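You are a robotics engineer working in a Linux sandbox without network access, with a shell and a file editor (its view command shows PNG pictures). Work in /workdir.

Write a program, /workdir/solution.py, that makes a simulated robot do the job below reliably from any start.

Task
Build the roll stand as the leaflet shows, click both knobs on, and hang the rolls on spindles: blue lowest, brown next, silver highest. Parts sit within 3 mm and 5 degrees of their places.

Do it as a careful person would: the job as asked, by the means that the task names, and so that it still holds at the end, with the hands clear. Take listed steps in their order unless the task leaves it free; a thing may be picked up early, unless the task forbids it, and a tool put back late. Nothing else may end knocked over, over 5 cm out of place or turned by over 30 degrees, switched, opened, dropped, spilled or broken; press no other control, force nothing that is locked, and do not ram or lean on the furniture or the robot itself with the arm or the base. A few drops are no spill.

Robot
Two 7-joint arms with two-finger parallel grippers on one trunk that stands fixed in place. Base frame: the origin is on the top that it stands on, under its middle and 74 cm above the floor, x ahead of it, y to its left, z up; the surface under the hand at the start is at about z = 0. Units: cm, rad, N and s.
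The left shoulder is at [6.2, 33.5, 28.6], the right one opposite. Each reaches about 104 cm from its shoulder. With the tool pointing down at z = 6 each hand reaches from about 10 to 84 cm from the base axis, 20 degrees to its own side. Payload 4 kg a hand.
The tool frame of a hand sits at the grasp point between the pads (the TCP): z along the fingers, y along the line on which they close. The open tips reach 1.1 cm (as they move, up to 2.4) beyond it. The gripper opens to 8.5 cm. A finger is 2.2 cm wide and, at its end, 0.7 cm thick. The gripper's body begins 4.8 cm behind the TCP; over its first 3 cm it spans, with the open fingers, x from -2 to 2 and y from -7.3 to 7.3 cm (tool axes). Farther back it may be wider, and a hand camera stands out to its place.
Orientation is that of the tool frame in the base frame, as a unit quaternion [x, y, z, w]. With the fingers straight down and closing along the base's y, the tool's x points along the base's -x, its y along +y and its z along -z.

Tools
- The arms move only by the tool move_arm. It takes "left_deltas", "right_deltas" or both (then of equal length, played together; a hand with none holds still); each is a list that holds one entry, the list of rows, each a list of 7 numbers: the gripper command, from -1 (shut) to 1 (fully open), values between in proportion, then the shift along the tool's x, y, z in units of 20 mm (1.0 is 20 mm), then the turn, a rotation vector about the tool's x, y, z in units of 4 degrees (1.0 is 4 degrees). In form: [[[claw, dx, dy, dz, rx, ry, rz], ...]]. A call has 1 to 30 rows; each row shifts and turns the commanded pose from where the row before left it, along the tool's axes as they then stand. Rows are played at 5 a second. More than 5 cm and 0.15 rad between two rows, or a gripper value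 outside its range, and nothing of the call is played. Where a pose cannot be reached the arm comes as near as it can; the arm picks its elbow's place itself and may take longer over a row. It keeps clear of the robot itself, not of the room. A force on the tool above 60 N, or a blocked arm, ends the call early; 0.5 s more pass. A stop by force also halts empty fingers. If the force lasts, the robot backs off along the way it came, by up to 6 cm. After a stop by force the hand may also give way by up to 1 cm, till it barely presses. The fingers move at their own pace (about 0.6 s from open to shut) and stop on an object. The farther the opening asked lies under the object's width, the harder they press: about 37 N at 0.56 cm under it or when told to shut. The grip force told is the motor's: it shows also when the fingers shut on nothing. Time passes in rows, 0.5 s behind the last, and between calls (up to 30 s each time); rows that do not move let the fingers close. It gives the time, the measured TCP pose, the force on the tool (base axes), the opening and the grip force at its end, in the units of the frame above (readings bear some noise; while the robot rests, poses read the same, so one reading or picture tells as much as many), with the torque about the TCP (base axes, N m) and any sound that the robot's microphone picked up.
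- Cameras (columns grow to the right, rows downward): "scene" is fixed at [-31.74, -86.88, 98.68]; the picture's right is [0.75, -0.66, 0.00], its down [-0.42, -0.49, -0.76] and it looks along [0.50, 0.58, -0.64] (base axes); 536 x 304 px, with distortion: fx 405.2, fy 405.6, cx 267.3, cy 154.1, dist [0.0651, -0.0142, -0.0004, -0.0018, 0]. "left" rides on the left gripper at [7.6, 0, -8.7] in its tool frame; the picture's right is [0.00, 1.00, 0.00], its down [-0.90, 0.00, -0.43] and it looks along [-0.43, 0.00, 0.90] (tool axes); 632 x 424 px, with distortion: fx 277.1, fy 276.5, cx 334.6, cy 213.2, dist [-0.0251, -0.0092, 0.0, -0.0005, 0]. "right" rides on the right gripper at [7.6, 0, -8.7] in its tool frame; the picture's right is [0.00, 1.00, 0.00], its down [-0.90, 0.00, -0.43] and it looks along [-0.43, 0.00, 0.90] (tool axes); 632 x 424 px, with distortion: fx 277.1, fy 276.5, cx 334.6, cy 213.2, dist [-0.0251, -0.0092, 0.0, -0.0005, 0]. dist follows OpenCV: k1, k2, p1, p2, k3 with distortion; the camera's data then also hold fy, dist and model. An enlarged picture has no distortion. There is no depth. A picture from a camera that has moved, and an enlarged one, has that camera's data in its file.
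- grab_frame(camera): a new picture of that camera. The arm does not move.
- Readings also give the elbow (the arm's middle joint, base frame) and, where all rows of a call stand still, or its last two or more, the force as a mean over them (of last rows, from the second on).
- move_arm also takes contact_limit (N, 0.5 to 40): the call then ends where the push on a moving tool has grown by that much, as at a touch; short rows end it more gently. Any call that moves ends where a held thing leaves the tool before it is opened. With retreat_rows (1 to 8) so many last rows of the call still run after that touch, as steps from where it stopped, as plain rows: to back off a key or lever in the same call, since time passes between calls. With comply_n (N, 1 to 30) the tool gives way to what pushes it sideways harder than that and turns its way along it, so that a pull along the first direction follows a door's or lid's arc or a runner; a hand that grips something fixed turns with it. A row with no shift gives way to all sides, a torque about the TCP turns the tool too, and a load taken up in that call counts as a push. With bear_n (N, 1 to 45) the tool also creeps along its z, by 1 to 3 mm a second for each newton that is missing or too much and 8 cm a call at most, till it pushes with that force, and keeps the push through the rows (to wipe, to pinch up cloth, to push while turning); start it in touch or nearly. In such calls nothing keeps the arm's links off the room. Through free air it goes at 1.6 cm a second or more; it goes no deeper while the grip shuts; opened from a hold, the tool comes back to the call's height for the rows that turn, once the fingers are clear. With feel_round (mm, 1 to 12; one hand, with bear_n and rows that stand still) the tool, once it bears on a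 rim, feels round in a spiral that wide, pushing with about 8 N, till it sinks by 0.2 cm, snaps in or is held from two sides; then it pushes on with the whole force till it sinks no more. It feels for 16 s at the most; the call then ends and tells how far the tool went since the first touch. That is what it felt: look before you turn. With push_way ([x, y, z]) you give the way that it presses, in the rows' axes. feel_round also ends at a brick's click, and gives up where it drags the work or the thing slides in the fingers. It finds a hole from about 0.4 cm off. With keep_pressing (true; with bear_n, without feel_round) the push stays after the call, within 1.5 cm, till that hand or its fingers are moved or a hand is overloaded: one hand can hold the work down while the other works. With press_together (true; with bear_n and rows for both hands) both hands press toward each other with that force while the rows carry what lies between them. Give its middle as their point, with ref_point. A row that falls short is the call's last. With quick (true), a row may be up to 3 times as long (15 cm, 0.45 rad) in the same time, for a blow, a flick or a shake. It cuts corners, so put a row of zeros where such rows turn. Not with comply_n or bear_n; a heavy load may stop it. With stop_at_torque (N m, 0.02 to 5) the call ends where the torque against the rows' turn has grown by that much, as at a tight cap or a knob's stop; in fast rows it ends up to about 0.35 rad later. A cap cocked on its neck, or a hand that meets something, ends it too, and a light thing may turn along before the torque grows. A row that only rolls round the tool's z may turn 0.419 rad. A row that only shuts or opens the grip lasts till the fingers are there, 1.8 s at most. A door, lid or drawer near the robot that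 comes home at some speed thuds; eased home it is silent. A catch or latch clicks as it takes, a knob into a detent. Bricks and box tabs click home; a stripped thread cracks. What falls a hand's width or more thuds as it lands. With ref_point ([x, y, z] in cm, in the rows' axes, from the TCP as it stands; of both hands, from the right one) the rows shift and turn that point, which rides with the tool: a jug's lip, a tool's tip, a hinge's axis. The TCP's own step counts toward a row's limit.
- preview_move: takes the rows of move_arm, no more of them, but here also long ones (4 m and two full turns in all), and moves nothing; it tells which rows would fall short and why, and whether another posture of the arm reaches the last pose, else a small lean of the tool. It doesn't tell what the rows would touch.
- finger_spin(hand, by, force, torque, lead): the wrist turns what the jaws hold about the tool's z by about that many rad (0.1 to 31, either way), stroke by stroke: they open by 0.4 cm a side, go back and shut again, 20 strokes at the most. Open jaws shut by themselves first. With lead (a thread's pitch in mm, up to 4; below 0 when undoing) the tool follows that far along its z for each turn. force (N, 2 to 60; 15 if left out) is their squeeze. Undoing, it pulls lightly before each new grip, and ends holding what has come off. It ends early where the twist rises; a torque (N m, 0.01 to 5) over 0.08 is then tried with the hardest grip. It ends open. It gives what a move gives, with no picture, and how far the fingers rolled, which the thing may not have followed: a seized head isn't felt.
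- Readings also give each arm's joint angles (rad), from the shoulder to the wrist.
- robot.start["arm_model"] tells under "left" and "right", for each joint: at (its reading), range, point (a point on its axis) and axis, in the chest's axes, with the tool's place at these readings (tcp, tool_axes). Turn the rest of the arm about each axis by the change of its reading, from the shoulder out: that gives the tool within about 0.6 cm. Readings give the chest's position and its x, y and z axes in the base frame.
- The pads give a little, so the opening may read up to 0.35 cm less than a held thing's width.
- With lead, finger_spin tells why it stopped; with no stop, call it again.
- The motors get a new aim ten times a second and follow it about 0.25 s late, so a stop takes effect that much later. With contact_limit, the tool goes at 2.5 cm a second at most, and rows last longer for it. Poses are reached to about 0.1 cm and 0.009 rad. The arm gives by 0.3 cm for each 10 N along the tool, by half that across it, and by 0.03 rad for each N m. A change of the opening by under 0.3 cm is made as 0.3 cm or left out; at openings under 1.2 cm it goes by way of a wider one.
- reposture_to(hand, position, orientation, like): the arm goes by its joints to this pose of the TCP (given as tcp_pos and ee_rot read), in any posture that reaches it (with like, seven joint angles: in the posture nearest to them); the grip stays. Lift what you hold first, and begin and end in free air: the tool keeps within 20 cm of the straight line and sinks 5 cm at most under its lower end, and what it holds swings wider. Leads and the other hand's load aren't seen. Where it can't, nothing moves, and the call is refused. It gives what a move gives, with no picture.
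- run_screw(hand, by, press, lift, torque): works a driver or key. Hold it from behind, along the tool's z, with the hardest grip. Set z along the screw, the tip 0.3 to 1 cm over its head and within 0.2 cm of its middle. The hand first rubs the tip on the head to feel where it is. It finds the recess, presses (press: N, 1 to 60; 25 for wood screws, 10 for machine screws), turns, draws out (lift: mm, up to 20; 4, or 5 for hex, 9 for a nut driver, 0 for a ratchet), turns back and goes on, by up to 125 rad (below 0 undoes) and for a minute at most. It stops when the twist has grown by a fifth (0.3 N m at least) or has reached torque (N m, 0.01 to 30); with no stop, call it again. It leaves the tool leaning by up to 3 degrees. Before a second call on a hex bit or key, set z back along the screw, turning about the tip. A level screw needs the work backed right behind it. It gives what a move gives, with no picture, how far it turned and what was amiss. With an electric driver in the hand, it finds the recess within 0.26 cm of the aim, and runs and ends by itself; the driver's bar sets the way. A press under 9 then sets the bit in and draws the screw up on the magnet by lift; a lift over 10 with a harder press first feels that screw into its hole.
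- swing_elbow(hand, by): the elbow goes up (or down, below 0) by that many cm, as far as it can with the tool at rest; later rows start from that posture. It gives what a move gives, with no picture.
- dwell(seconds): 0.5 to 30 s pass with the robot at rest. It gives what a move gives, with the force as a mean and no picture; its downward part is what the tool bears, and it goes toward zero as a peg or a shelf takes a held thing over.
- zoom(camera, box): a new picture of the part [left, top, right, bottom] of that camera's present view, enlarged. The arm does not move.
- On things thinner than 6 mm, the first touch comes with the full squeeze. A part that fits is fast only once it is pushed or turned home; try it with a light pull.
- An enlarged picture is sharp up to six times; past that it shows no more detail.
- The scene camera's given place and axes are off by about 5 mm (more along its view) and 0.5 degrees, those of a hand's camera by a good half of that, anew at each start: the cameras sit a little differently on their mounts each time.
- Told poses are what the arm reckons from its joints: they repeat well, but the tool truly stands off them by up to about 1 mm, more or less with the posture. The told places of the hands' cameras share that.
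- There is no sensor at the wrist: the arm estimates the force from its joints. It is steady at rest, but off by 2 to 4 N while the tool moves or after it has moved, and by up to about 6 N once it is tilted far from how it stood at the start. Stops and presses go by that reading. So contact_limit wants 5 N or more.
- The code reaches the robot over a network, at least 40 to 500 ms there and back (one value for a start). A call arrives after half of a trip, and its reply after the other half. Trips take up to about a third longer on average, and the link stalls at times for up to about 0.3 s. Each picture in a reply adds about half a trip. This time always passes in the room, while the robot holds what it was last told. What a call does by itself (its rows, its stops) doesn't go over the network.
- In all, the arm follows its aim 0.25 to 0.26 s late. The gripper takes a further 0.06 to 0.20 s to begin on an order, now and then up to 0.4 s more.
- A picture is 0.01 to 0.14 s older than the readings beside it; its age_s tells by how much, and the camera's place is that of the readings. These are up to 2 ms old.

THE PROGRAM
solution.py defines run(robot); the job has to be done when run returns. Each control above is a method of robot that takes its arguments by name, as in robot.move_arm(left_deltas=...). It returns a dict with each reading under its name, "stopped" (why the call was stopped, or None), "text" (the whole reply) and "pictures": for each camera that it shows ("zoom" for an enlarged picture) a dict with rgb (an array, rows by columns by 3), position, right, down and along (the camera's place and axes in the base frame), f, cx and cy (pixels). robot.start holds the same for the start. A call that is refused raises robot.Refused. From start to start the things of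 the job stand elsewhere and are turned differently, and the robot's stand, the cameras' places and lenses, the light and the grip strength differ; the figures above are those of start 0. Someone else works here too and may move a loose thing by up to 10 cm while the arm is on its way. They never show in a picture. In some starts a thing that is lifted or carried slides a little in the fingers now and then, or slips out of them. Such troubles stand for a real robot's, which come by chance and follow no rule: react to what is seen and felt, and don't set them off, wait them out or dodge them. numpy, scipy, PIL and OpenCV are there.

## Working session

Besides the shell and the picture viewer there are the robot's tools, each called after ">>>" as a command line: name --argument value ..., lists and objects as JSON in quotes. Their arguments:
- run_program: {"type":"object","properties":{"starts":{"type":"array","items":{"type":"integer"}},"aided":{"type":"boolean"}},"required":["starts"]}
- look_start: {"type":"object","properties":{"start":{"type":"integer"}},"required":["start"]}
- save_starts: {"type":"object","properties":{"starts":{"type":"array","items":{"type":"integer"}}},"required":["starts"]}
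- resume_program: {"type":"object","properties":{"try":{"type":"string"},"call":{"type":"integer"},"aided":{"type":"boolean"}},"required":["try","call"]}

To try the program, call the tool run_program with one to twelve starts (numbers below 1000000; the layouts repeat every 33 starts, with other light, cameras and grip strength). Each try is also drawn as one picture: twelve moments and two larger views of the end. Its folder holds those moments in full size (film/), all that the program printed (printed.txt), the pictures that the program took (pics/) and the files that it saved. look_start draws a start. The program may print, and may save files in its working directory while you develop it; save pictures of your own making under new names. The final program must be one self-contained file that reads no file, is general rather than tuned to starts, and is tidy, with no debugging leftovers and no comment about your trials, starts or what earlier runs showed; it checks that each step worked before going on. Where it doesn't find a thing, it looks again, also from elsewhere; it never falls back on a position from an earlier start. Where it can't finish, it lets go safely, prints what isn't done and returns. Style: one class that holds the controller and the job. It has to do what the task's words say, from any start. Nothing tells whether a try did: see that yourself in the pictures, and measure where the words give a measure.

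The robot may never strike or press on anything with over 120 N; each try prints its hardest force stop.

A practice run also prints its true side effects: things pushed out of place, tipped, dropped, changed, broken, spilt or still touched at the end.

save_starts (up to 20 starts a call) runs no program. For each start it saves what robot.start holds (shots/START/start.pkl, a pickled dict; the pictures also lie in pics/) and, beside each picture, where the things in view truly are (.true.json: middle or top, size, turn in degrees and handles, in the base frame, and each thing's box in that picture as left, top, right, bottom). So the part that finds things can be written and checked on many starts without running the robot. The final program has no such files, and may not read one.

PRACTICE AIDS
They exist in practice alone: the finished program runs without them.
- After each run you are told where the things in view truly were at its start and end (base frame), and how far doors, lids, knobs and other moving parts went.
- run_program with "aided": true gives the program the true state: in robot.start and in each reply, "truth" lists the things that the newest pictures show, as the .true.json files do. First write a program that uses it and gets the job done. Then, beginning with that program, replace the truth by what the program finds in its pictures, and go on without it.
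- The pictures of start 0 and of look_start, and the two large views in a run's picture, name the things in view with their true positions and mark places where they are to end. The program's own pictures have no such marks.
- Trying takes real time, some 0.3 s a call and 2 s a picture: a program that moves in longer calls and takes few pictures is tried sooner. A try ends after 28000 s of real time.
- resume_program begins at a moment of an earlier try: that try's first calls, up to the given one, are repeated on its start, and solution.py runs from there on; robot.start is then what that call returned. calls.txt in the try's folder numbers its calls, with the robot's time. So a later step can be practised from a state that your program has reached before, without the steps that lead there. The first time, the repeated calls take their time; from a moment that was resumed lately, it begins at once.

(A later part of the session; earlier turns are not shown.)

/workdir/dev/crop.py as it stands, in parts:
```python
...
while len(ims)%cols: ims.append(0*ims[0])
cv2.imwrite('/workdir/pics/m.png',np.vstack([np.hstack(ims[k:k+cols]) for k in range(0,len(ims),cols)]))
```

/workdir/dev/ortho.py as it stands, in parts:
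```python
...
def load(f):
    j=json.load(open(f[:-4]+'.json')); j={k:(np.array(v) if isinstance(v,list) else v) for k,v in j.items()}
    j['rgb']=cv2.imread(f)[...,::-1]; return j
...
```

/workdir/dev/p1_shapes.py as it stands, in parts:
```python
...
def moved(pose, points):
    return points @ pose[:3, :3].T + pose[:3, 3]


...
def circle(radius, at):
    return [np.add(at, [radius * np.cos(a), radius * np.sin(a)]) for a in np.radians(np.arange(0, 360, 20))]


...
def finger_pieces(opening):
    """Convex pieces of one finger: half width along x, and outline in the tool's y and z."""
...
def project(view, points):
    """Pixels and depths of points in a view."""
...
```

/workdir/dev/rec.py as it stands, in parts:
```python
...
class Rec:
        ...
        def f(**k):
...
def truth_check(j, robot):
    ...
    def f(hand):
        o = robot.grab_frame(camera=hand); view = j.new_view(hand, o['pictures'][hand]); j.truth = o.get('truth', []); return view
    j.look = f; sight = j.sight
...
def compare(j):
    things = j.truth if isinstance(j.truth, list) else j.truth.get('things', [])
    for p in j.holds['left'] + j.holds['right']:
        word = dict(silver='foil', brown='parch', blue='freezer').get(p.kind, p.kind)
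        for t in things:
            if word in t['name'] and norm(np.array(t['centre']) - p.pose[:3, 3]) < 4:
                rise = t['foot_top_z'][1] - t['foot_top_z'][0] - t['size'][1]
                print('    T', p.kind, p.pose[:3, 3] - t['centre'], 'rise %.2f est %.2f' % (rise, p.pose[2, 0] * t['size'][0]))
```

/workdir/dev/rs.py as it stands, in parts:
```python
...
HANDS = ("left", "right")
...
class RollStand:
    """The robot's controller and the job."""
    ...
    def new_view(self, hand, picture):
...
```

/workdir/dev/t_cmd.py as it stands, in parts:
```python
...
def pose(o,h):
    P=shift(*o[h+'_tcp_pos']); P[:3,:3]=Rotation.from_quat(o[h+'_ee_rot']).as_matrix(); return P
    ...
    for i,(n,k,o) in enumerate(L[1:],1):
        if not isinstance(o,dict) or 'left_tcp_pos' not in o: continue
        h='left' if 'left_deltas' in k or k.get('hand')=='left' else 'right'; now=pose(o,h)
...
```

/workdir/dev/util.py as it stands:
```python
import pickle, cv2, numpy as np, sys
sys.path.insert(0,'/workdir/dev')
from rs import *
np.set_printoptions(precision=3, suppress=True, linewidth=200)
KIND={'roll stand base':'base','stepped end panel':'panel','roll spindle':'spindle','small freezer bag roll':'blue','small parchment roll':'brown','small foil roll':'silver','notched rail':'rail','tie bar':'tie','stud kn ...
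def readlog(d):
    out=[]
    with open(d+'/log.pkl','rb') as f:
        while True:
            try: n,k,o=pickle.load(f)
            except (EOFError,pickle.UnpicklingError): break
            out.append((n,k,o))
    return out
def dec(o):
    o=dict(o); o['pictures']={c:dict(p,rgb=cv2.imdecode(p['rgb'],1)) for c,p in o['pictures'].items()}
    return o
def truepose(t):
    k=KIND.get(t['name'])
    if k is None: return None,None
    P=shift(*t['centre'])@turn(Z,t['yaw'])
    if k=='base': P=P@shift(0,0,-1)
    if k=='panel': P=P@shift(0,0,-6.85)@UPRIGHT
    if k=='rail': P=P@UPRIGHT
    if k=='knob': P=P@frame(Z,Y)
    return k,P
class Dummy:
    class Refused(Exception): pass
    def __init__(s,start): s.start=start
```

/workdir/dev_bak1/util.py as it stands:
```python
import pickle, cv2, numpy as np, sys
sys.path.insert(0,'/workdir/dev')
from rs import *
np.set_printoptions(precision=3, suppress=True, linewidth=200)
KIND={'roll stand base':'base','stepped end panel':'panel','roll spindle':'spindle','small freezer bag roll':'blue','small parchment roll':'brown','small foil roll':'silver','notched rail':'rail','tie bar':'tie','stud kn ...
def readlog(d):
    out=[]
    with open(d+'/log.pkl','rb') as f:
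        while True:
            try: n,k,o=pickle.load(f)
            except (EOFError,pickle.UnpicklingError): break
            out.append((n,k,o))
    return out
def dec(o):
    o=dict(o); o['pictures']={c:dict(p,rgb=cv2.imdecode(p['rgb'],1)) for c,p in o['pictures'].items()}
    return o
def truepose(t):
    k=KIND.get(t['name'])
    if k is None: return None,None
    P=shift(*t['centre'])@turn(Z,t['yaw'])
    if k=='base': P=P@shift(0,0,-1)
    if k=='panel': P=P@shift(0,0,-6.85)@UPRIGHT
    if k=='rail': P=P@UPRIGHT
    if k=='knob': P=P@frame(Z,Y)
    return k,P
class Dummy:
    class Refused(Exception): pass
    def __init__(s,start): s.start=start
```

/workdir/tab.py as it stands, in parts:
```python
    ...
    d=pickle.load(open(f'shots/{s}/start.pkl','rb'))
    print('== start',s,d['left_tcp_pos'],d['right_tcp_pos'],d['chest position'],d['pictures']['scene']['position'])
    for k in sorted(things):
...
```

View /workdir/runs/019_start71/film.png

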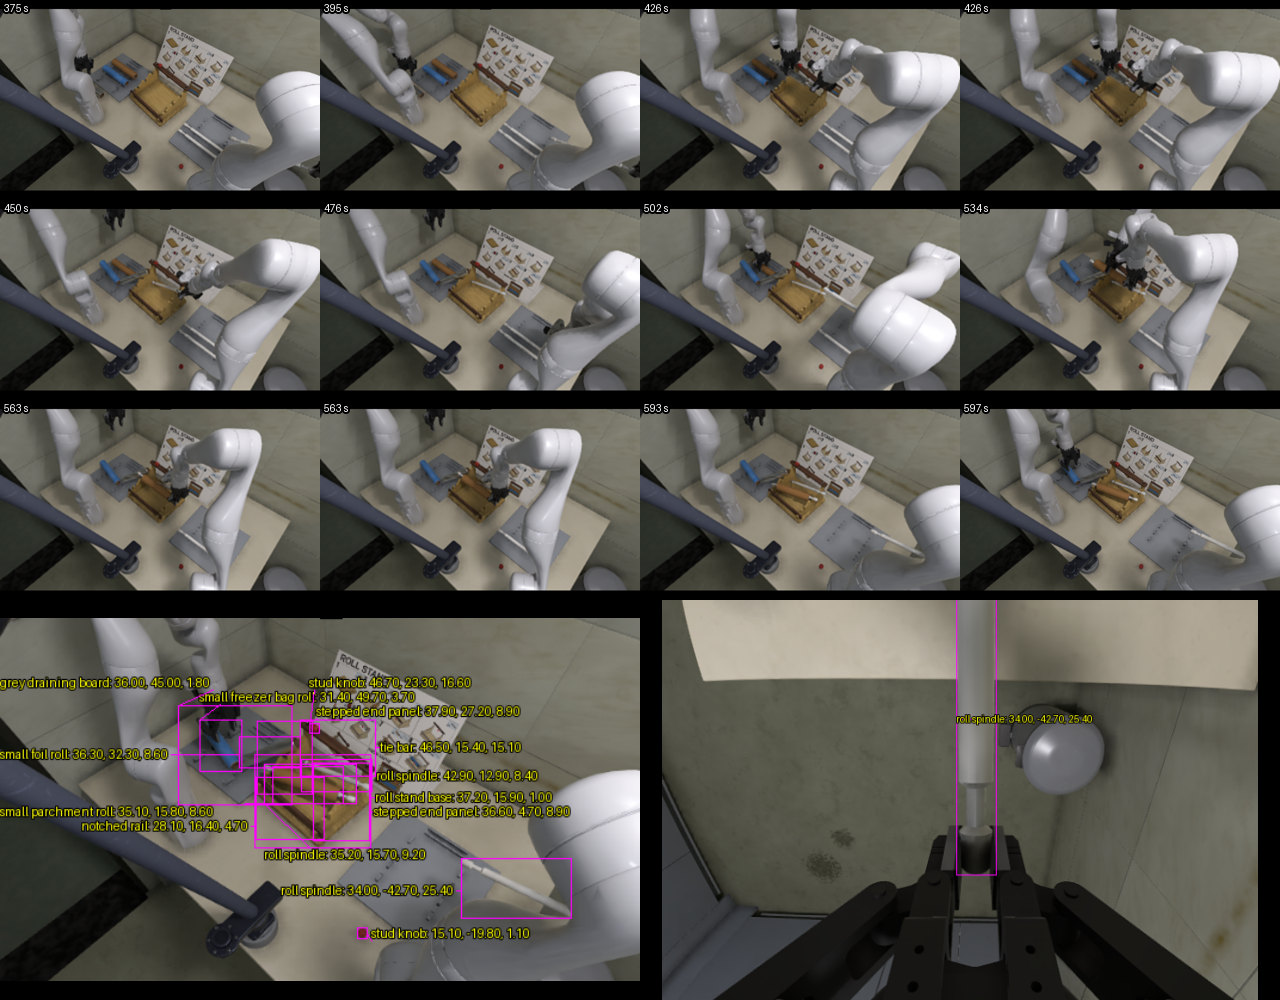

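```bash
cd /workdir/dev; python3 - <<'E'
from util import *
L=readlog('/workdir/runs/019_start71'); last=None; ims=[]
for i,(n,k,o) in enumerate(L):
    if n!='grab_frame': last=o; continue
    ts=o['truth'] if isinstance(o['truth'],list) else o['truth']['things']
    print(i,k['camera'],last['left_tcp_pos'],last['right_tcp_pos'],[(t['name'][6:10],t['centre'],t['foot_top_z'],t['tilt']) for t in ts if t['centre'][2]>4.5 and 'roll' in t['name'] and 'leaf' not in t['name'] or i<9 and 'foil' in t['name']])
    if i in(22,27,28,31) or 80<i<96:
        p=o['pictures'][k['camera']]['rgb']; im=p if p.ndim==3 else cv2.imdecode(p,1); im=im[...,::-1].copy(); cv2.putText(im,str(i),(4,20),0,.7,(0,255,255),2); ims.append(cv2.resize(im,None,fx=.75,fy=.75,interpolation=cv2.INTER_AREA))
while len(ims)%3: ims.append(0*ims[0])
cv2.imwrite('/workdir/pics/m.png',np.vstack([np.hstack(ims[k:k+3]) for k in range(0,len(ims),3)]))
E
```

```text
1 right [16.94, 53.78, 4.69] [33.98, -56.01, 29.93] [('pind', [34.1, -43.4, 22.8], [15.8, 29.8], 26), ('foil', [16.8, 50.5, 1.7], [0.0, 3.5], 0)]
7 left [18.17, 51.3, 10.16] [33.98, -56.01, 29.94] [('pind', [34.0, -43.4, 22.8], [15.7, 29.8], 26), ('foil', [16.8, 50.5, 1.7], [0.0, 3.5], 0)]
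14 left [17.05, 51.18, 10.23] [33.98, -56.01, 29.94] [('pind', [34.0, -43.4, 22.7], [15.6, 29.8], 26), ('foil', [16.8, 50.4, 8.7], [7.0, 10.5], 0)]
16 left [34.07, 16.89, 25.89] [33.98, -56.01, 29.93] [('pind', [34.0, -43.4, 22.7], [15.6, 29.8], 26), ('foil', [34.1, 16.2, 24.4], [22.4, 26.4], 7)]
18 right [34.08, 16.96, 25.85] [33.85, -28.97, 25.45] [('pind', [33.7, -14.5, 24.3], [23.2, 25.3], 2), ('foil', [34.1, 16.2, 24.4], [22.4, 26.3], 7)]
22 left [34.08, 16.96, 25.85] [34.04, 1.31, 25.21] [('pind', [34.0, 15.8, 24.6], [23.5, 25.8], 2), ('foil', [34.1, 16.2, 24.4], [22.4, 26.3], 7)]
27 left [34.1, 16.78, 32.46] [34.08, 1.28, 25.24] [('pind', [34.0, 13.9, 17.4], [9.0, 25.9], 34), ('foil', [33.3, 28.7, 8.1], [1.0, 15.3], 35)]
28 right [34.1, 16.78, 32.46] [34.08, 1.28, 25.24] [('pind', [34.0, 13.9, 17.4], [9.0, 25.9], 34), ('foil', [33.3, 28.7, 8.1], [1.0, 15.3], 35)]
31 right [43.98, 50.56, 30.03] [39.36, -1.37, 17.15] [('pind', [41.6, 11.3, 9.7], [1.6, 17.9], 37), ('foil', [35.7, 31.1, 8.4], [1.2, 15.6], 132)]
35 right [44.0, 50.56, 30.04] [39.49, -0.97, 16.84] [('pind', [41.7, 11.8, 9.6], [1.6, 17.5], 36), ('foil', [35.9, 31.4, 8.6], [1.2, 16.0], 133)]
38 right [43.99, 50.56, 30.05] [39.73, -0.6, 17.09] [('pind', [41.8, 12.1, 9.7], [1.6, 17.8], 37), ('foil', [35.9, 31.5, 8.6], [1.2, 16.0], 133)]
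42 right [43.99, 50.56, 30.04] [40.0, -0.24, 16.76] [('pind', [42.0, 12.6, 9.6], [1.6, 17.5], 36), ('foil', [36.0, 31.7, 8.8], [1.2, 16.3], 133)]
46 right [43.99, 50.56, 30.06] [41.47, 0.02, 14.19] [('pind', [42.7, 13.1, 8.5], [1.7, 15.4], 31), ('foil', [36.2, 32.0, 8.9], [1.3, 16.6], 134)]
50 right [43.99, 50.56, 30.06] [41.7, 0.03, 14.12] [('pind', [42.8, 13.0, 8.5], [1.6, 15.3], 31), ('foil', [36.1, 32.0, 8.9], [1.3, 16.5], 134)]
55 right [44.0, 50.56, 30.04] [41.75, -0.13, 13.92] [('pind', [42.9, 12.9, 8.4], [1.7, 15.2], 31), ('foil', [36.0, 31.7, 8.8], [1.2, 16.3], 135)]
59 right [44.0, 50.56, 30.04] [40.91, -3.05, 20.27] [('pind', [42.9, 12.9, 8.4], [1.7, 15.1], 30), ('foil', [36.0, 31.7, 8.8], [1.2, 16.3], 135)]
62 right [44.0, 50.56, 30.04] [33.53, -35.64, 10.58] [('pind', [42.9, 12.9, 8.4], [1.7, 15.1], 30), ('foil', [36.0, 31.7, 8.8], [1.2, 16.3], 135)]
68 right [44.0, 50.56, 30.04] [33.81, -35.53, 10.6] [('pind', [33.7, -21.8, 9.5], [8.5, 10.5], 15), ('pind', [42.9, 12.9, 8.4], [1.7, 15.1], 30), ('foil', [36.0, 31.7, 8.8], [1.2, 16.3], 135)]
73 left [39.3, 46.03, 11.82] [33.98, -32.04, 29.99] [('pind', [34.0, -18.3, 28.8], [27.8, 29.9], 15), ('pind', [42.9, 12.9, 8.4], [1.7, 15.1], 30), ('foil', [36.0, 31.7, 8.8], [1.2, 16.3], 135)]
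82 left [39.35, 45.75, 12.06] [33.99, -32.04, 29.99] [('pind', [34.0, -18.3, 28.8], [27.7, 29.9], 15), ('parc', [39.4, 45.1, 10.9], [8.8, 13.0], 0), ('pind', [42.9, 12.9, 8.4], [1.7, 15.1], 30), ('foil', [36.0, 31.7, 8.8], [1.2, 16.3], 135)]
86 left [34.8, 16.92, 25.35] [43.95, -44.04, 29.94] [('pind', [44.0, -30.3, 28.2], [26.5, 29.9], 15), ('parc', [34.1, 16.2, 24.5], [21.4, 27.5], 40), ('pind', [42.9, 12.9, 8.4], [1.7, 15.1], 30), ('foil', [36.0, 31.7, 8.8], [1.2, 16.3], 135)]
88 right [34.83, 16.96, 25.3] [33.93, -28.07, 25.44] [('pind', [34.1, -14.4, 23.5], [21.5, 25.4], 15), ('parc', [34.1, 16.2, 24.4], [21.4, 27.5], 40), ('pind', [42.9, 12.9, 8.4], [1.7, 15.1], 30), ('foil', [36.0, 31.7, 8.8], [1.2, 16.3], 135)]
91 left [34.83, 16.96, 25.31] [33.76, 2.32, 25.61] [('pind', [33.8, 16.0, 24.0], [22.8, 25.3], 15), ('parc', [34.1, 16.2, 24.4], [21.4, 27.5], 40), ('pind', [42.9, 12.9, 8.4], [1.7, 15.1], 30), ('foil', [36.0, 31.7, 8.8], [1.2, 16.3], 135)]
96 left [39.28, 16.88, 30.07] [33.76, 2.31, 25.62] [('pind', [33.8, 16.0, 23.4], [21.5, 25.3], 15), ('parc', [33.7, 16.2, 22.8], [19.2, 26.4], 30), ('pind', [42.9, 12.9, 8.4], [1.7, 15.1], 30), ('foil', [36.0, 31.7, 8.8], [1.2, 16.3], 135)]
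97 right [39.28, 16.88, 30.07] [33.76, 2.31, 25.62] [('pind', [33.8, 16.0, 23.4], [21.5, 25.3], 15), ('parc', [33.7, 16.2, 22.8], [19.2, 26.4], 30), ('pind', [42.9, 12.9, 8.4], [1.7, 15.1], 30), ('foil', [36.0, 31.7, 8.8], [1.2, 16.3], 135)]
100 right [44.1, 50.55, 30.11] [35.55, 0.81, 15.1] [('pind', [36.1, 14.6, 13.3], [11.9, 14.8], 15), ('parc', [36.0, 14.8, 12.8], [9.5, 16.0], 30), ('pind', [42.9, 12.9, 8.4], [1.7, 15.1], 29), ('foil', [36.3, 32.0, 8.8], [1.4, 16.1], 142)]
104 right [44.1, 50.55, 30.11] [35.51, 0.63, 14.92] [('pind', [36.1, 14.3, 13.2], [11.8, 14.7], 16), ('parc', [36.0, 14.6, 12.6], [9.4, 15.8], 29), ('pind', [42.9, 12.9, 8.4], [1.7, 15.1], 29), ('foil', [36.3, 32.0, 8.7], [1.4, 16.1], 141)]
107 right [44.1, 50.55, 30.11] [35.62, 0.57, 14.83] [('pind', [36.1, 14.3, 13.1], [11.7, 14.5], 17), ('parc', [36.1, 14.6, 12.5], [9.3, 15.7], 29), ('pind', [42.9, 12.9, 8.4], [1.7, 15.1], 28), ('foil', [36.3, 32.1, 8.7], [1.4, 16.1], 140)]
110 right [44.1, 50.55, 30.11] [36.57, 0.54, 12.35] [('pind', [36.7, 14.3, 11.8], [9.9, 13.8], 21), ('parc', [36.7, 14.7, 11.9], [8.8, 14.9], 45), ('pind', [42.9, 12.9, 8.4], [1.7, 15.1], 28), ('foil', [36.5, 32.2, 8.7], [1.4, 16.1], 141)]
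114 right [44.1, 50.55, 30.11] [36.53, 0.99, 12.49] [('pind', [36.8, 14.8, 12.1], [10.1, 14.2], 21), ('parc', [36.8, 14.7, 12.0], [8.8, 15.2], 45), ('pind', [42.9, 12.9, 8.4], [1.7, 15.1], 28), ('foil', [36.6, 32.4, 8.8], [1.6, 16.0], 145)]
118 right [44.1, 50.55, 30.11] [36.44, 1.19, 12.33] [('pind', [36.9, 14.9, 12.2], [9.9, 14.5], 22), ('parc', [36.9, 14.6, 12.2], [8.8, 15.5], 45), ('pind', [42.9, 12.9, 8.4], [1.7, 15.1], 28), ('foil', [36.6, 32.4, 8.8], [1.6, 16.0], 146)]
122 right [44.1, 50.55, 30.11] [36.55, 1.09, 19.3] [('pind', [35.2, 15.7, 9.2], [6.8, 11.7], 71), ('parc', [35.1, 15.8, 8.6], [5.2, 12.0], 82), ('pind', [42.9, 12.9, 8.4], [1.7, 15.1], 28), ('foil', [36.3, 32.3, 8.6], [1.5, 15.8], 144)]
125 right [44.1, 50.54, 30.11] [28.59, -38.02, 10.34] [('pind', [35.2, 15.7, 9.2], [6.8, 11.7], 71), ('parc', [35.1, 15.8, 8.6], [5.2, 12.0], 82), ('pind', [42.9, 12.9, 8.4], [1.7, 15.1], 28), ('foil', [36.3, 32.3, 8.6], [1.5, 15.8], 144)]
131 right [44.1, 50.55, 30.11] [29.07, -36.03, 10.64] [('pind', [28.9, -22.0, 9.6], [8.6, 10.7], 15), ('pind', [35.2, 15.7, 9.2], [6.8, 11.7], 71), ('parc', [35.1, 15.8, 8.6], [5.2, 12.0], 82), ('pind', [42.9, 12.9, 8.4], [1.7, 15.1], 28), ('foil', [36.3, 32.3, 8.6], [1.5, 15.8], 144)]
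135 left [31.96, 46.03, 11.53] [34.15, -56.02, 29.99] [('pind', [34.0, -42.7, 25.4], [20.7, 30.1], 21), ('pind', [35.2, 15.7, 9.2], [6.8, 11.7], 71), ('parc', [35.1, 15.8, 8.6], [5.2, 12.0], 82), ('pind', [42.9, 12.9, 8.4], [1.7, 15.1], 28), ('foil', [36.3, 32.3, 8.6], [1.5, 15.8], 144)]
```

```bash
cd /workdir; grep -h "^survey" runs/0*/printed.txt; grep -l "^survey" runs/0*/printed.txt; cat dev/util.py; cat dev/replay.py; python3 - <<'E'
import pickle,numpy as np,sys
sys.path.insert(0,'/workdir/dev')
from rs import *
np.set_printoptions(precision=2,suppress=True,linewidth=200)
for n in range(0,33,4):
    s=pickle.load(open(f'/workdir/shots/{n}/start.pkl','rb'))
    class R: start=s
    j=RollStand(R)
    print(n,[ (j.camera[h][:3,3], s['pictures'][h]['f'],s['pictures'][h]['fy'],s['pictures'][h]['cx'],s['pictures'][h]['cy']) for h in HANDS])
E
```

```text
survey 33.9 64 [array([ 0.12, -0.14, -0.03, -0.2 , -0.21,  0.09]), array([ 0.07, -0.25, -0.09, -0.4 ,  0.06,  0.17])]
survey 53.0 89 [array([-0.19, -0.32, -0.08,  0.2 , -0.08,  0.16]), array([ 0.11,  0.22, -0.06, -0.28, -0.11,  0.01])]
survey 79.5 12.1 [ 0.15 -0.58 -0.37 -0.22  0.03  0.1 ] [-0.13  0.34 -0.01 -0.21 -0.07 -0.1 ]
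survey 60.7 12.3 [ 0.02  0.05  0.72 -0.3  -0.36 -0.13] [ 0.11  0.   -0.28 -0.1   0.16 -0.19]
runs/011_start38/printed.txt
runs/011_start66/printed.txt
runs/012_start68/printed.txt
runs/012_start71/printed.txt
import pickle, cv2, numpy as np, sys
sys.path.insert(0,'/workdir/dev')
from rs import *
np.set_printoptions(precision=3, suppress=True, linewidth=200)
KIND={'roll stand base':'base','stepped end panel':'panel','roll spindle':'spindle','small freezer bag roll':'blue','small parchment roll':'brown','small foil roll':'silver','notched rail':'rail','tie bar':'tie','stud knob':'knob'}
def readlog(d):
    out=[]
    with open(d+'/log.pkl','rb') as f:
        while True:
            try: n,k,o=pickle.load(f)
            except (EOFError,pickle.UnpicklingError): break
            out.append((n,k,o))
    return out
def dec(o):
    o=dict(o); o['pictures']={c:dict(p,rgb=cv2.imdecode(p['rgb'],1)) for c,p in o['pictures'].items()}
    return o
def truepose(t):
    k=KIND.get(t['name'])
    if k is None: return None,None
    P=shift(*t['centre'])@turn(Z,t['yaw'])
    if k=='base': P=P@shift(0,0,-1)
    if k=='panel': P=P@shift(0,0,-6.85)@UPRIGHT
    if k=='rail': P=P@UPRIGHT
    if k=='knob': P=P@frame(Z,Y)
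    return k,P
class Dummy:
    class Refused(Exception): pass
    def __init__(s,start): s.start=start
"""Replays a logged run through its own solution.py and draws what the program believed on each picture: /tmp/ov/<run>_<call>.png"""
import sys, os, pickle, cv2, numpy as np, runpy, io, contextlib
sys.path.insert(0,'/workdir/dev')
from util import readlog, dec
def replay(d, first=0, last=10**6, code=None, each=None):
    L=readlog('/workdir/runs/'+d); os.makedirs('/tmp/ov',exist_ok=True); os.chdir('/tmp/ov')
    G=runpy.run_path(code or f'/workdir/runs/{d}/solution.py'); g=G['run'].__globals__; R=g['RollStand']; state={}
    class Done(BaseException): pass
    class Player:
        class Refused(Exception): pass
        def __init__(s,r): s.start=dec(L[0][2]); s.n=0; s.t0=0; s.sim=0
        def __getattr__(s,n):
            def f(**k):
                flush(); s.n+=1
                if s.n>=len(L) or s.n>last: raise Done
                assert L[s.n][0]==n,(s.n,n,L[s.n][0])
                if isinstance(L[s.n][2],str): raise s.Refused(L[s.n][2])
                return dec(L[s.n][2])
            return f
    def flush():
        if 'v' in state:
            j,v,n=state.pop('v')
            if n>=first:
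                if each: each(g,j,v,n)
                cv2.imwrite(f'/tmp/ov/{d}_{n}.png',draw(g,j,v))
    look=R.look
    def spy(j,*a,**k):
        v=look(j,*a,**k); state['v']=(j,v,j.robot.n); return v
    R.look=spy; g['Rec']=Player; g['dump']=lambda *a:None
    try: G['run'](None)
    except Done: pass
    except Exception as e: print('ended:',repr(e))
    flush()
def draw(g,j,v,sc=2):
    im=np.uint8(np.clip(255*(v.image/255)**.7,0,255))[...,::-1].copy(); im=cv2.resize(im,None,fx=sc,fy=sc,interpolation=cv2.INTER_CUBIC)
    for p in j.parts.values():
        e=g['outline'](p,v,j.parts.values())
        for (u,w),r in zip((e.pixels+.5)*sc-.5,e.rim): cv2.circle(im,(int(u*16),int(w*16)),14,(0,255,0) if r else (255,0,255),-1,cv2.LINE_AA,4)
    return im
if __name__=='__main__':
    with contextlib.redirect_stdout(io.StringIO()) as out: replay(sys.argv[1],*map(int,sys.argv[2:4]))
    print(out.getvalue()[-200:])
0 [(array([ 7.66,  0.14, -8.64]), 277.1, 276.5, 334.6, 213.2), (array([ 7.67,  0.01, -8.66]), 277.1, 276.5, 334.6, 213.2)]
4 [(array([ 7.74, -0.04, -8.67]), 277.1, 276.5, 334.6, 213.2), (array([ 7.68, -0.08, -8.68]), 277.1, 276.5, 334.6, 213.2)]
8 [(array([ 7.53,  0.05, -8.65]), 277.1, 276.5, 334.6, 213.2), (array([ 7.59,  0.05, -8.66]), 277.1, 276.5, 334.6, 213.2)]
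12 [(array([ 7.69,  0.1 , -8.65]), 277.1, 276.5, 334.6, 213.2), (array([ 7.73,  0.03, -8.69]), 277.1, 276.5, 334.6, 213.2)]
16 [(array([ 7.69,  0.15, -8.63]), 277.1, 276.5, 334.6, 213.2), (array([ 7.72,  0.05, -8.66]), 277.1, 276.5, 334.6, 213.2)]
20 [(array([ 7.56, -0.05, -8.63]), 277.1, 276.5, 334.6, 213.2), (array([ 7.59, -0.01, -8.69]), 277.1, 276.5, 334.6, 213.2)]
24 [(array([ 7.8 ,  0.03, -8.63]), 277.1, 276.5, 334.6, 213.2), (array([ 7.71, -0.04, -8.71]), 277.1, 276.5, 334.6, 213.2)]
28 [(array([ 7.67,  0.11, -8.66]), 277.1, 276.5, 334.6, 213.2), (array([ 7.69,  0.03, -8.7 ]), 277.1, 276.5, 334.6, 213.2)]
32 [(array([ 7.67, -0.11, -8.67]), 277.1, 276.5, 334.6, 213.2), (array([ 7.61, -0.07, -8.66]), 277.1, 276.5, 334.6, 213.2)]
```

```bash
cd /workdir/dev; cat > t_fing.py <<'E'
from util import *
ims=[]
for d,h in (('012_start71','left'),('012_start71','right'),('012_start68','left'),('012_start68','right')):
    L=readlog('/workdir/runs/'+d); s=dec(L[0][2]); j=RollStand(Dummy(s))
    ck=sorted([f for f in __import__('os').listdir('/workdir/runs/'+d) if f.startswith('ck_')],key=lambda f:int(f[3:-4]))[0]
    st=pickle.load(open(f'/workdir/runs/{d}/{ck}','rb'))[1]; j.mount=st['mount']; j.white=st['white']
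    print(d,h,st['parts']['base'].pose[:3,3],[ (n,p.pose[2,3].round(2)) for n,p in st['parts'].items()])
    v=j.new_view(h,s['pictures'][h]); im=np.uint8(255*(s['pictures'][h]['rgb']/255.)**.55)[...,::-1].copy(); sc=3
    im=cv2.resize(im,None,fx=sc,fy=sc,interpolation=cv2.INTER_CUBIC)
    half,c=finger_pieces(8.5)[0]
    for side in(-1,1):
        P=np.array([(x,side*y,z) for y,z in c for x in(-half,half)]); px=project(v,moved(j.tool[h],P))[0]
        for u,w in (px+.5)*sc-.5: cv2.circle(im,(int(u),int(w)),2,(0,255,0),-1)
    ims.append(np.hstack([im[40*sc:200*sc,150*sc:260*sc],im[40*sc:200*sc,400*sc:510*sc]]))
cv2.imwrite('/workdir/pics/m.png',np.vstack([np.hstack(ims[:2]),np.hstack(ims[2:])]))
E
python3 t_fing.py
```

```text
012_start71 left [36.677 13.705 -0.491] [('base', np.float64(-0.49)), ('tie', np.float64(1.83)), ('rail', np.float64(2.21)), ('spindle 1', np.float64(2.06)), ('spindle 2', np.float64(2.03)), ('spindle 3', np.float64(2.03)), ('blue', np.float64(3.16)), ('brown', np.float64(3.45)), ('panel 1', np.float64(1.47)), ('panel 2', np.float64(1.44)), ('left tray', np.float64(-0.54)), ('right tray', np.float64(-0.44)), ('knob 1', np.float64(0.7)), ('knob 2', np.float64(0.75)), ('silver', np.float64(1.41))]
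012_start71 right [36.677 13.705 -0.491] [('base', np.float64(-0.49)), ('tie', np.float64(1.83)), ('rail', np.float64(2.21)), ('spindle 1', np.float64(2.06)), ('spindle 2', np.float64(2.03)), ('spindle 3', np.float64(2.03)), ('blue', np.float64(3.16)), ('brown', np.float64(3.45)), ('panel 1', np.float64(1.47)), ('panel 2', np.float64(1.44)), ('left tray', np.float64(-0.54)), ('right tray', np.float64(-0.44)), ('knob 1', np.float64(0.7)), ('knob 2', np.float64(0.75)), ('silver', np.float64(1.41))]
012_start68 left [29.563 14.559 -0.138] [('base', np.float64(-0.14)), ('tie', np.float64(2.09)), ('rail', np.float64(2.42)), ('spindle 1', np.float64(2.3)), ('spindle 2', np.float64(2.31)), ('spindle 3', np.float64(2.3)), ('blue', np.float64(3.7)), ('brown', np.float64(3.92)), ('panel 1', np.float64(1.87)), ('panel 2', np.float64(1.92)), ('left tray', np.float64(-0.08)), ('right tray', np.float64(-0.14)), ('knob 1', np.float64(1.04)), ('knob 2', np.float64(1.98)), ('silver', np.float64(2.36))]
012_start68 right [29.563 14.559 -0.138] [('base', np.float64(-0.14)), ('tie', np.float64(2.09)), ('rail', np.float64(2.42)), ('spindle 1', np.float64(2.3)), ('spindle 2', np.float64(2.31)), ('spindle 3', np.float64(2.3)), ('blue', np.float64(3.7)), ('brown', np.float64(3.92)), ('panel 1', np.float64(1.87)), ('panel 2', np.float64(1.92)), ('left tray', np.float64(-0.08)), ('right tray', np.float64(-0.14)), ('knob 1', np.float64(1.04)), ('knob 2', np.float64(1.98)), ('silver', np.float64(2.36))]
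```

View /workdir/pics/m.png

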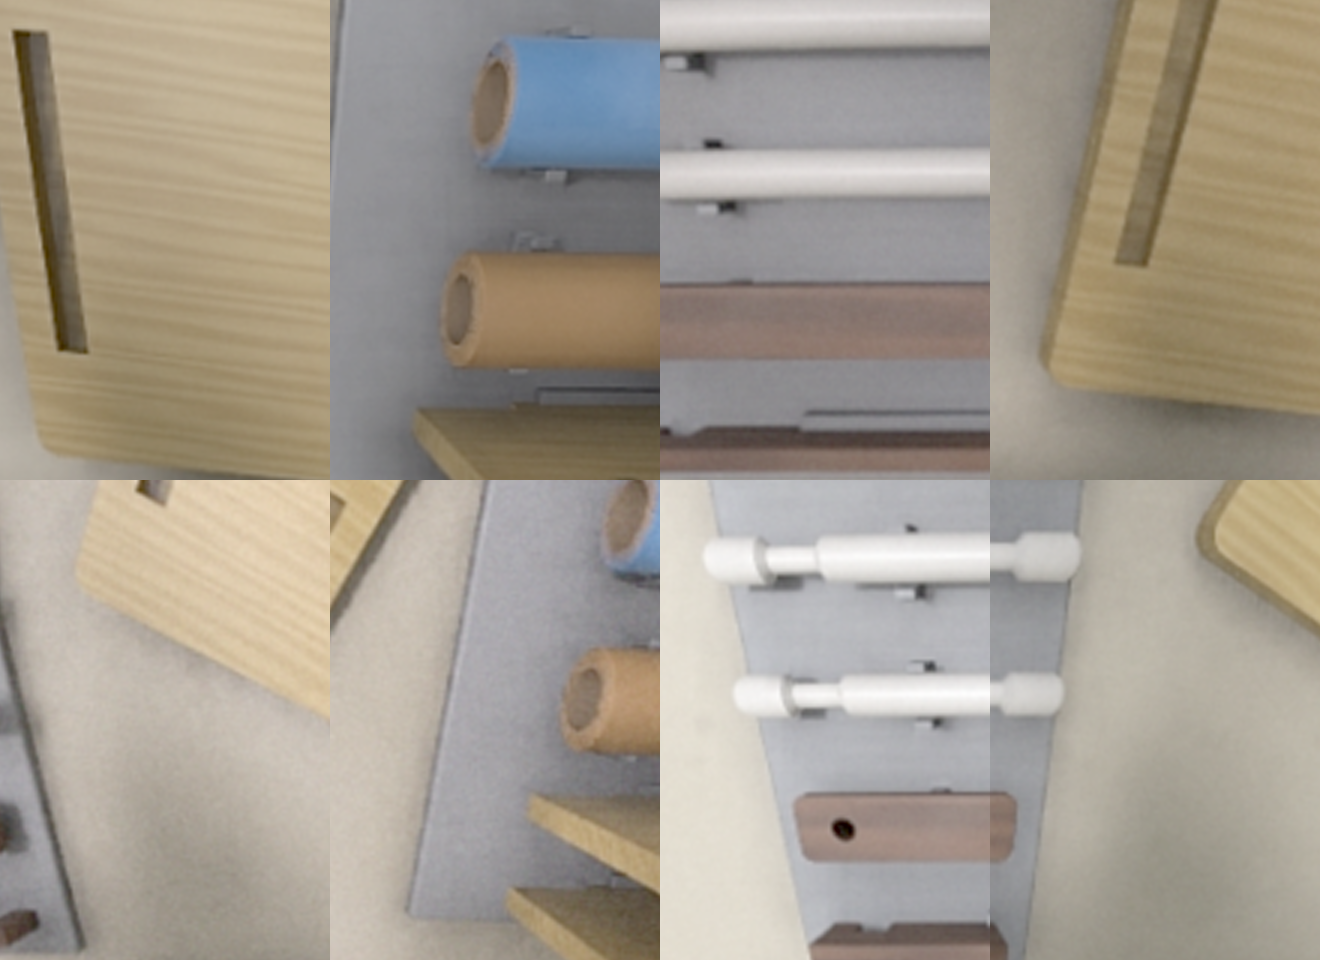

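```bash
cd /workdir; rm -rf dev_bak2; cp -r dev dev_bak2; sed -n 313,326p dev/p1_shapes.py; cat runs/012_start71/printed.txt | head -70; cat runs/011_start66/printed.txt | head -16
```

```text
# How each kind of part rests at first, and the leeway of that guess.
FLAT, RACKED, LOOSE = (0.7, 0.7, 0.1, 0.2, 0.2, 2.5), (0.8, 0.8, 0.3, 1.0, 0.7, 2.5), (0.8, 0.8, 0.9, 0.1, 4.0, 2.5)
STILL, IN_HAND = (0.5, 0.5, 0.06, 0.1, 0.1, 1.5), (0.4, 0.1, 0.3, 0.3, 2.0, 0.3)
RELEASE, GENTLE = 0.8, 7.5
SURE = {"base": 0.25, "left tray": 0.1, "right tray": 0.1, "panel": 0.3, "rail": 0.38, "tie": 0.4, "spindle": 0.28,
        "silver": 0.25, "brown": 0.4, "blue": 0.4, "knob": 0.25}
RESTS = {"base": [(np.eye(4), FLAT)], "left tray": [(np.eye(4), FLAT)], "right tray": [(np.eye(4), FLAT)],
         "panel": [(shift(z=2) @ UPRIGHT, (1.2, 1.2, 0.2, 1.0, 0.5, 3.0))], "rail": [(shift(z=2.5) @ UPRIGHT, RACKED)],
         "tie": [(shift(z=2.3), RACKED)], "spindle": [(shift(z=2.6), RACKED)],
         "silver": [(shift(z=2.4), LOOSE)], "brown": [(shift(z=3.4), LOOSE)], "blue": [(shift(z=3.3), LOOSE)],
         "knob": [(shift(z=1.5) @ ON_END, (0.5, 0.5, 0.5, 1, 1, 0.1))]}

# Where the parts belong, in the stand's axes, and the offsets from there by which they come in.
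PLACES = {"panel": [shift(x, 0, BASE_TOP) @ frame(Y, Z) for x in (-SLOT_X, SLOT_X)],
base 0.48 [36.7 13.5 -0.6]
tie 0.61 [ 43.7 -22.    1.8]
rail 0.63 [ 48.9 -21.9   2.3]
spindle 1 0.47 [ 38.4 -22.    2.1]
spindle 2 0.47 [ 28.8 -22.    2.1]
spindle 3 0.46 [ 33.6 -21.9   2. ]
blue 0.58 [32.  45.1  3.2]
brown 0.74 [39.3 45.   3.5]
panel 1 0.49 [44.6 45.1  1.5]
panel 2 0.47 [49.3 45.1  1.4]
left tray 0.26 [36.  45.  -0.5]
right tray 0.47 [ 36.1 -22.   -0.4]
knob 1 0.57 [ 15.2 -19.8   0.7]
knob 2 0.55 [15.6 -6.9  0.8]
silver 0.38 [16.9 50.5  1.4]
facing {0: np.float64(16.063422581076807), 180: np.float64(15.76909876962809)}
survey 60.7 12.3 [ 0.02  0.05  0.72 -0.3  -0.36 -0.13] [ 0.11  0.   -0.28 -0.1   0.16 -0.19]
panel left 1.36 60.7
 pick panel 1 left [ 0.25 -0.01  0.06 -0.15 -0.31 -0.07] 0.39 78
  hand [-0.    0.04 -0.02  0.19  0.16] 0.55 33
  hand [ 0.02  0.04 -0.01 -0.3   0.07] 0.39 33 [ 0.05  0.    0.02  0.    0.05 -0.01] 0.64
  hand [ 0.02  0.04 -0.01 -0.31  0.04] 0.44 33 [-0.03  0.    0.02 -0.05  0.02 -0.04] 0.64
  lower 0.06 [-0.7, -0.3, 0.7] True
  hand [ 0.02  0.03 -0.   -0.63  0.1 ] 0.44 33 [-0.04 -0.07 -0.01 -0.09 -0.    0.01] 0.62
  misfit 0.24
  confirm panel 1 0.42 0.18 [ 0.06  0.09 -0.01 -0.    0.36  0.33]
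panel left 1.49 113.3
 pick panel 2 left [ 0.27 -0.04  0.05 -0.32 -0.19 -0.05] 0.43 78
  hand [ 0.01  0.05 -0.05 -0.   -0.16] 0.57 32
  hand [ 0.05  0.04  0.48 -0.59 -0.12] 0.44 36 [ 0.06 -0.09 -0.06  0.02 -0.02  0.06] 0.68
  hand [ 0.04  0.04  0.48 -0.42 -0.08] 0.48 36 [-0.06  0.    0.02  0.   -0.01  0.08] 0.68
  lower 0.05 [0.1, -1.3, -0.5] True
  hand [ 0.04  0.04  0.49 -0.59 -0.08] 0.48 36 [-0.02 -0.04  0.03 -0.01  0.04 -0.09] 0.67
  misfit 0.08
  confirm panel 2 0.43 0.13 [ 0.01  0.06 -0.07  0.27  0.05  0.22]
rail right 0.48 156.7
 pick rail right [-0.06 -0.05 -0.02 -0.07  0.01  0.08] 0.66 53
  hand [-0.02  0.09  0.1  -0.17 -0.01] 0.66 18
  hand [-0.07  0.09  0.12  0.35 -0.16] 0.27 18 [ 0.08 -0.03  0.1  -0.33 -0.01 -0.1 ] 0.52
  hand [-0.07  0.08  0.08  0.33 -0.13] 0.26 18 [ 0.05  0.04  0.03 -0.08 -0.04  0.08] 0.49
  lower 0.02 [-0.9, 0.0, 3.2] True
  hand [-0.04  0.08  0.06 -0.03 -0.01] 0.27 18 [-0.05 -0.03  0.   -0.06 -0.08 -0.18] 0.45
  misfit 0.22
  confirm rail 0.55 0.24 [ 0.01  0.1  -0.01  0.06 -0.09 -0.61]
tie right 1.31 200.7
 pick tie right [-0.06 -0.1   0.05  0.01  0.07  0.  ] 0.7 61
  hand [-0.05  0.09  0.05  0.14  0.13] 0.69 29
  hand [-0.04  0.09  0.09  0.41  0.09] 0.59 29 [-0.21 -0.15 -0.06  0.17  0.    0.07] 0.4
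  hand [-0.03  0.1   0.08  0.36  0.09] 0.55 29 [-0.01 -0.04  0.02 -0.03  0.07  0.05] 0.43
  lower -0.07 [-0.9, -1.6, 6.9] False
  hand [-0.03  0.09  0.08  0.53 -0.01] 0.63 27 [-0.04 -0.01  0.02 -0.07  0.07 -0.05] 0.41
  misfit 0.11
  confirm tie 0.55 0.13 [-0.01  0.04 -0.1  -0.01  0.1  -0.05]
knob left 1.07 238.5
 pick knob 2 left [ 0.2  -0.01 -0.05 -0.17  0.04 -0.01] 0.51 13
  hand [-0.05  0.05  0.12 -1.13  0.  ] 0.3 6
  hand [-0.01  0.05  0.07 -1.09  0.  ] 0.39 6 [ 0.15  0.12 -0.   -0.   -0.16  0.03] 0.28
  hand [-0.01  0.05  0.07 -1.04  0.  ] 0.37 6 [-0.05 -0.07  0.01 -0.06 -0.06 -0.1 ] 0.28
  lower 0.14 [-0.5, -0.2, 2.1] True
  push -0.13 [-2.9, 0.2, 21.1] , 1.0]]
heard: snap
  hand [ 0.04  0.04 -0.09 -2.52 -0.  ] 0.35 6 [ 0.1   0.04  0.13 -0.34  0.03  0.17] 0.33
  misfit 0.16
  confirm knob 2 0.46 0.35 [ 0.33 -0.06  0.08 -0.25 -1.52  0.14]
knob left 1.01 287.9
 pick knob 1 left [ 0.17 -0.03 -0.05 -0.24 -0.02 -0.01] 0.49 13
  hand [ 0.    0.05  0.07 -1.51 -0.  ] 0.29 6
  hand [ 0.05  0.04 -0.   -1.27 -0.  ] 0.37 6 [-0.04 -0.12 -0.03  0.06  0.24 -0.26] 0.47
  hand [ 0.05  0.05 -0.01 -1.23 -0.  ] 0.37 6 [-0.1  -0.03 -0.01 -0.04  0.07  0.08] 0.47
  lower 0.13 [-0.3, 0.2, 2.2] True
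base 0.39 [31.6  3.8 -0.2]
tie 0.6 [ 43.7 -32.1   2. ]
rail 0.58 [ 49.  -32.    2.4]
spindle 1 0.47 [ 38.4 -32.    2.3]
spindle 2 0.45 [ 33.6 -32.    2.3]
spindle 3 0.45 [ 28.7 -32.    2.3]
blue 0.59 [29.9 36.3  3.3]
brown 0.7 [37.2 36.3  3.6]
panel 1 0.49 [42.5 36.4  1.5]
panel 2 0.44 [47.3 36.4  1.6]
left tray 0.26 [33.9 36.4 -0.3]
right tray 0.43 [ 36.1 -32.   -0.3]
knob 1 0.51 [ 17.2 -35.7   1. ]
knob 2 0.47 [ 15.  -16.8   0.8]
silver 0.31 [15.6 22.7  2.7]
survey 53.0 89 [array([-0.19, -0.32, -0.08,  0.2 , -0.08,  0.16]), array([ 0.11,  0.22, -0.06, -0.28, -0.11,  0.01])]
```

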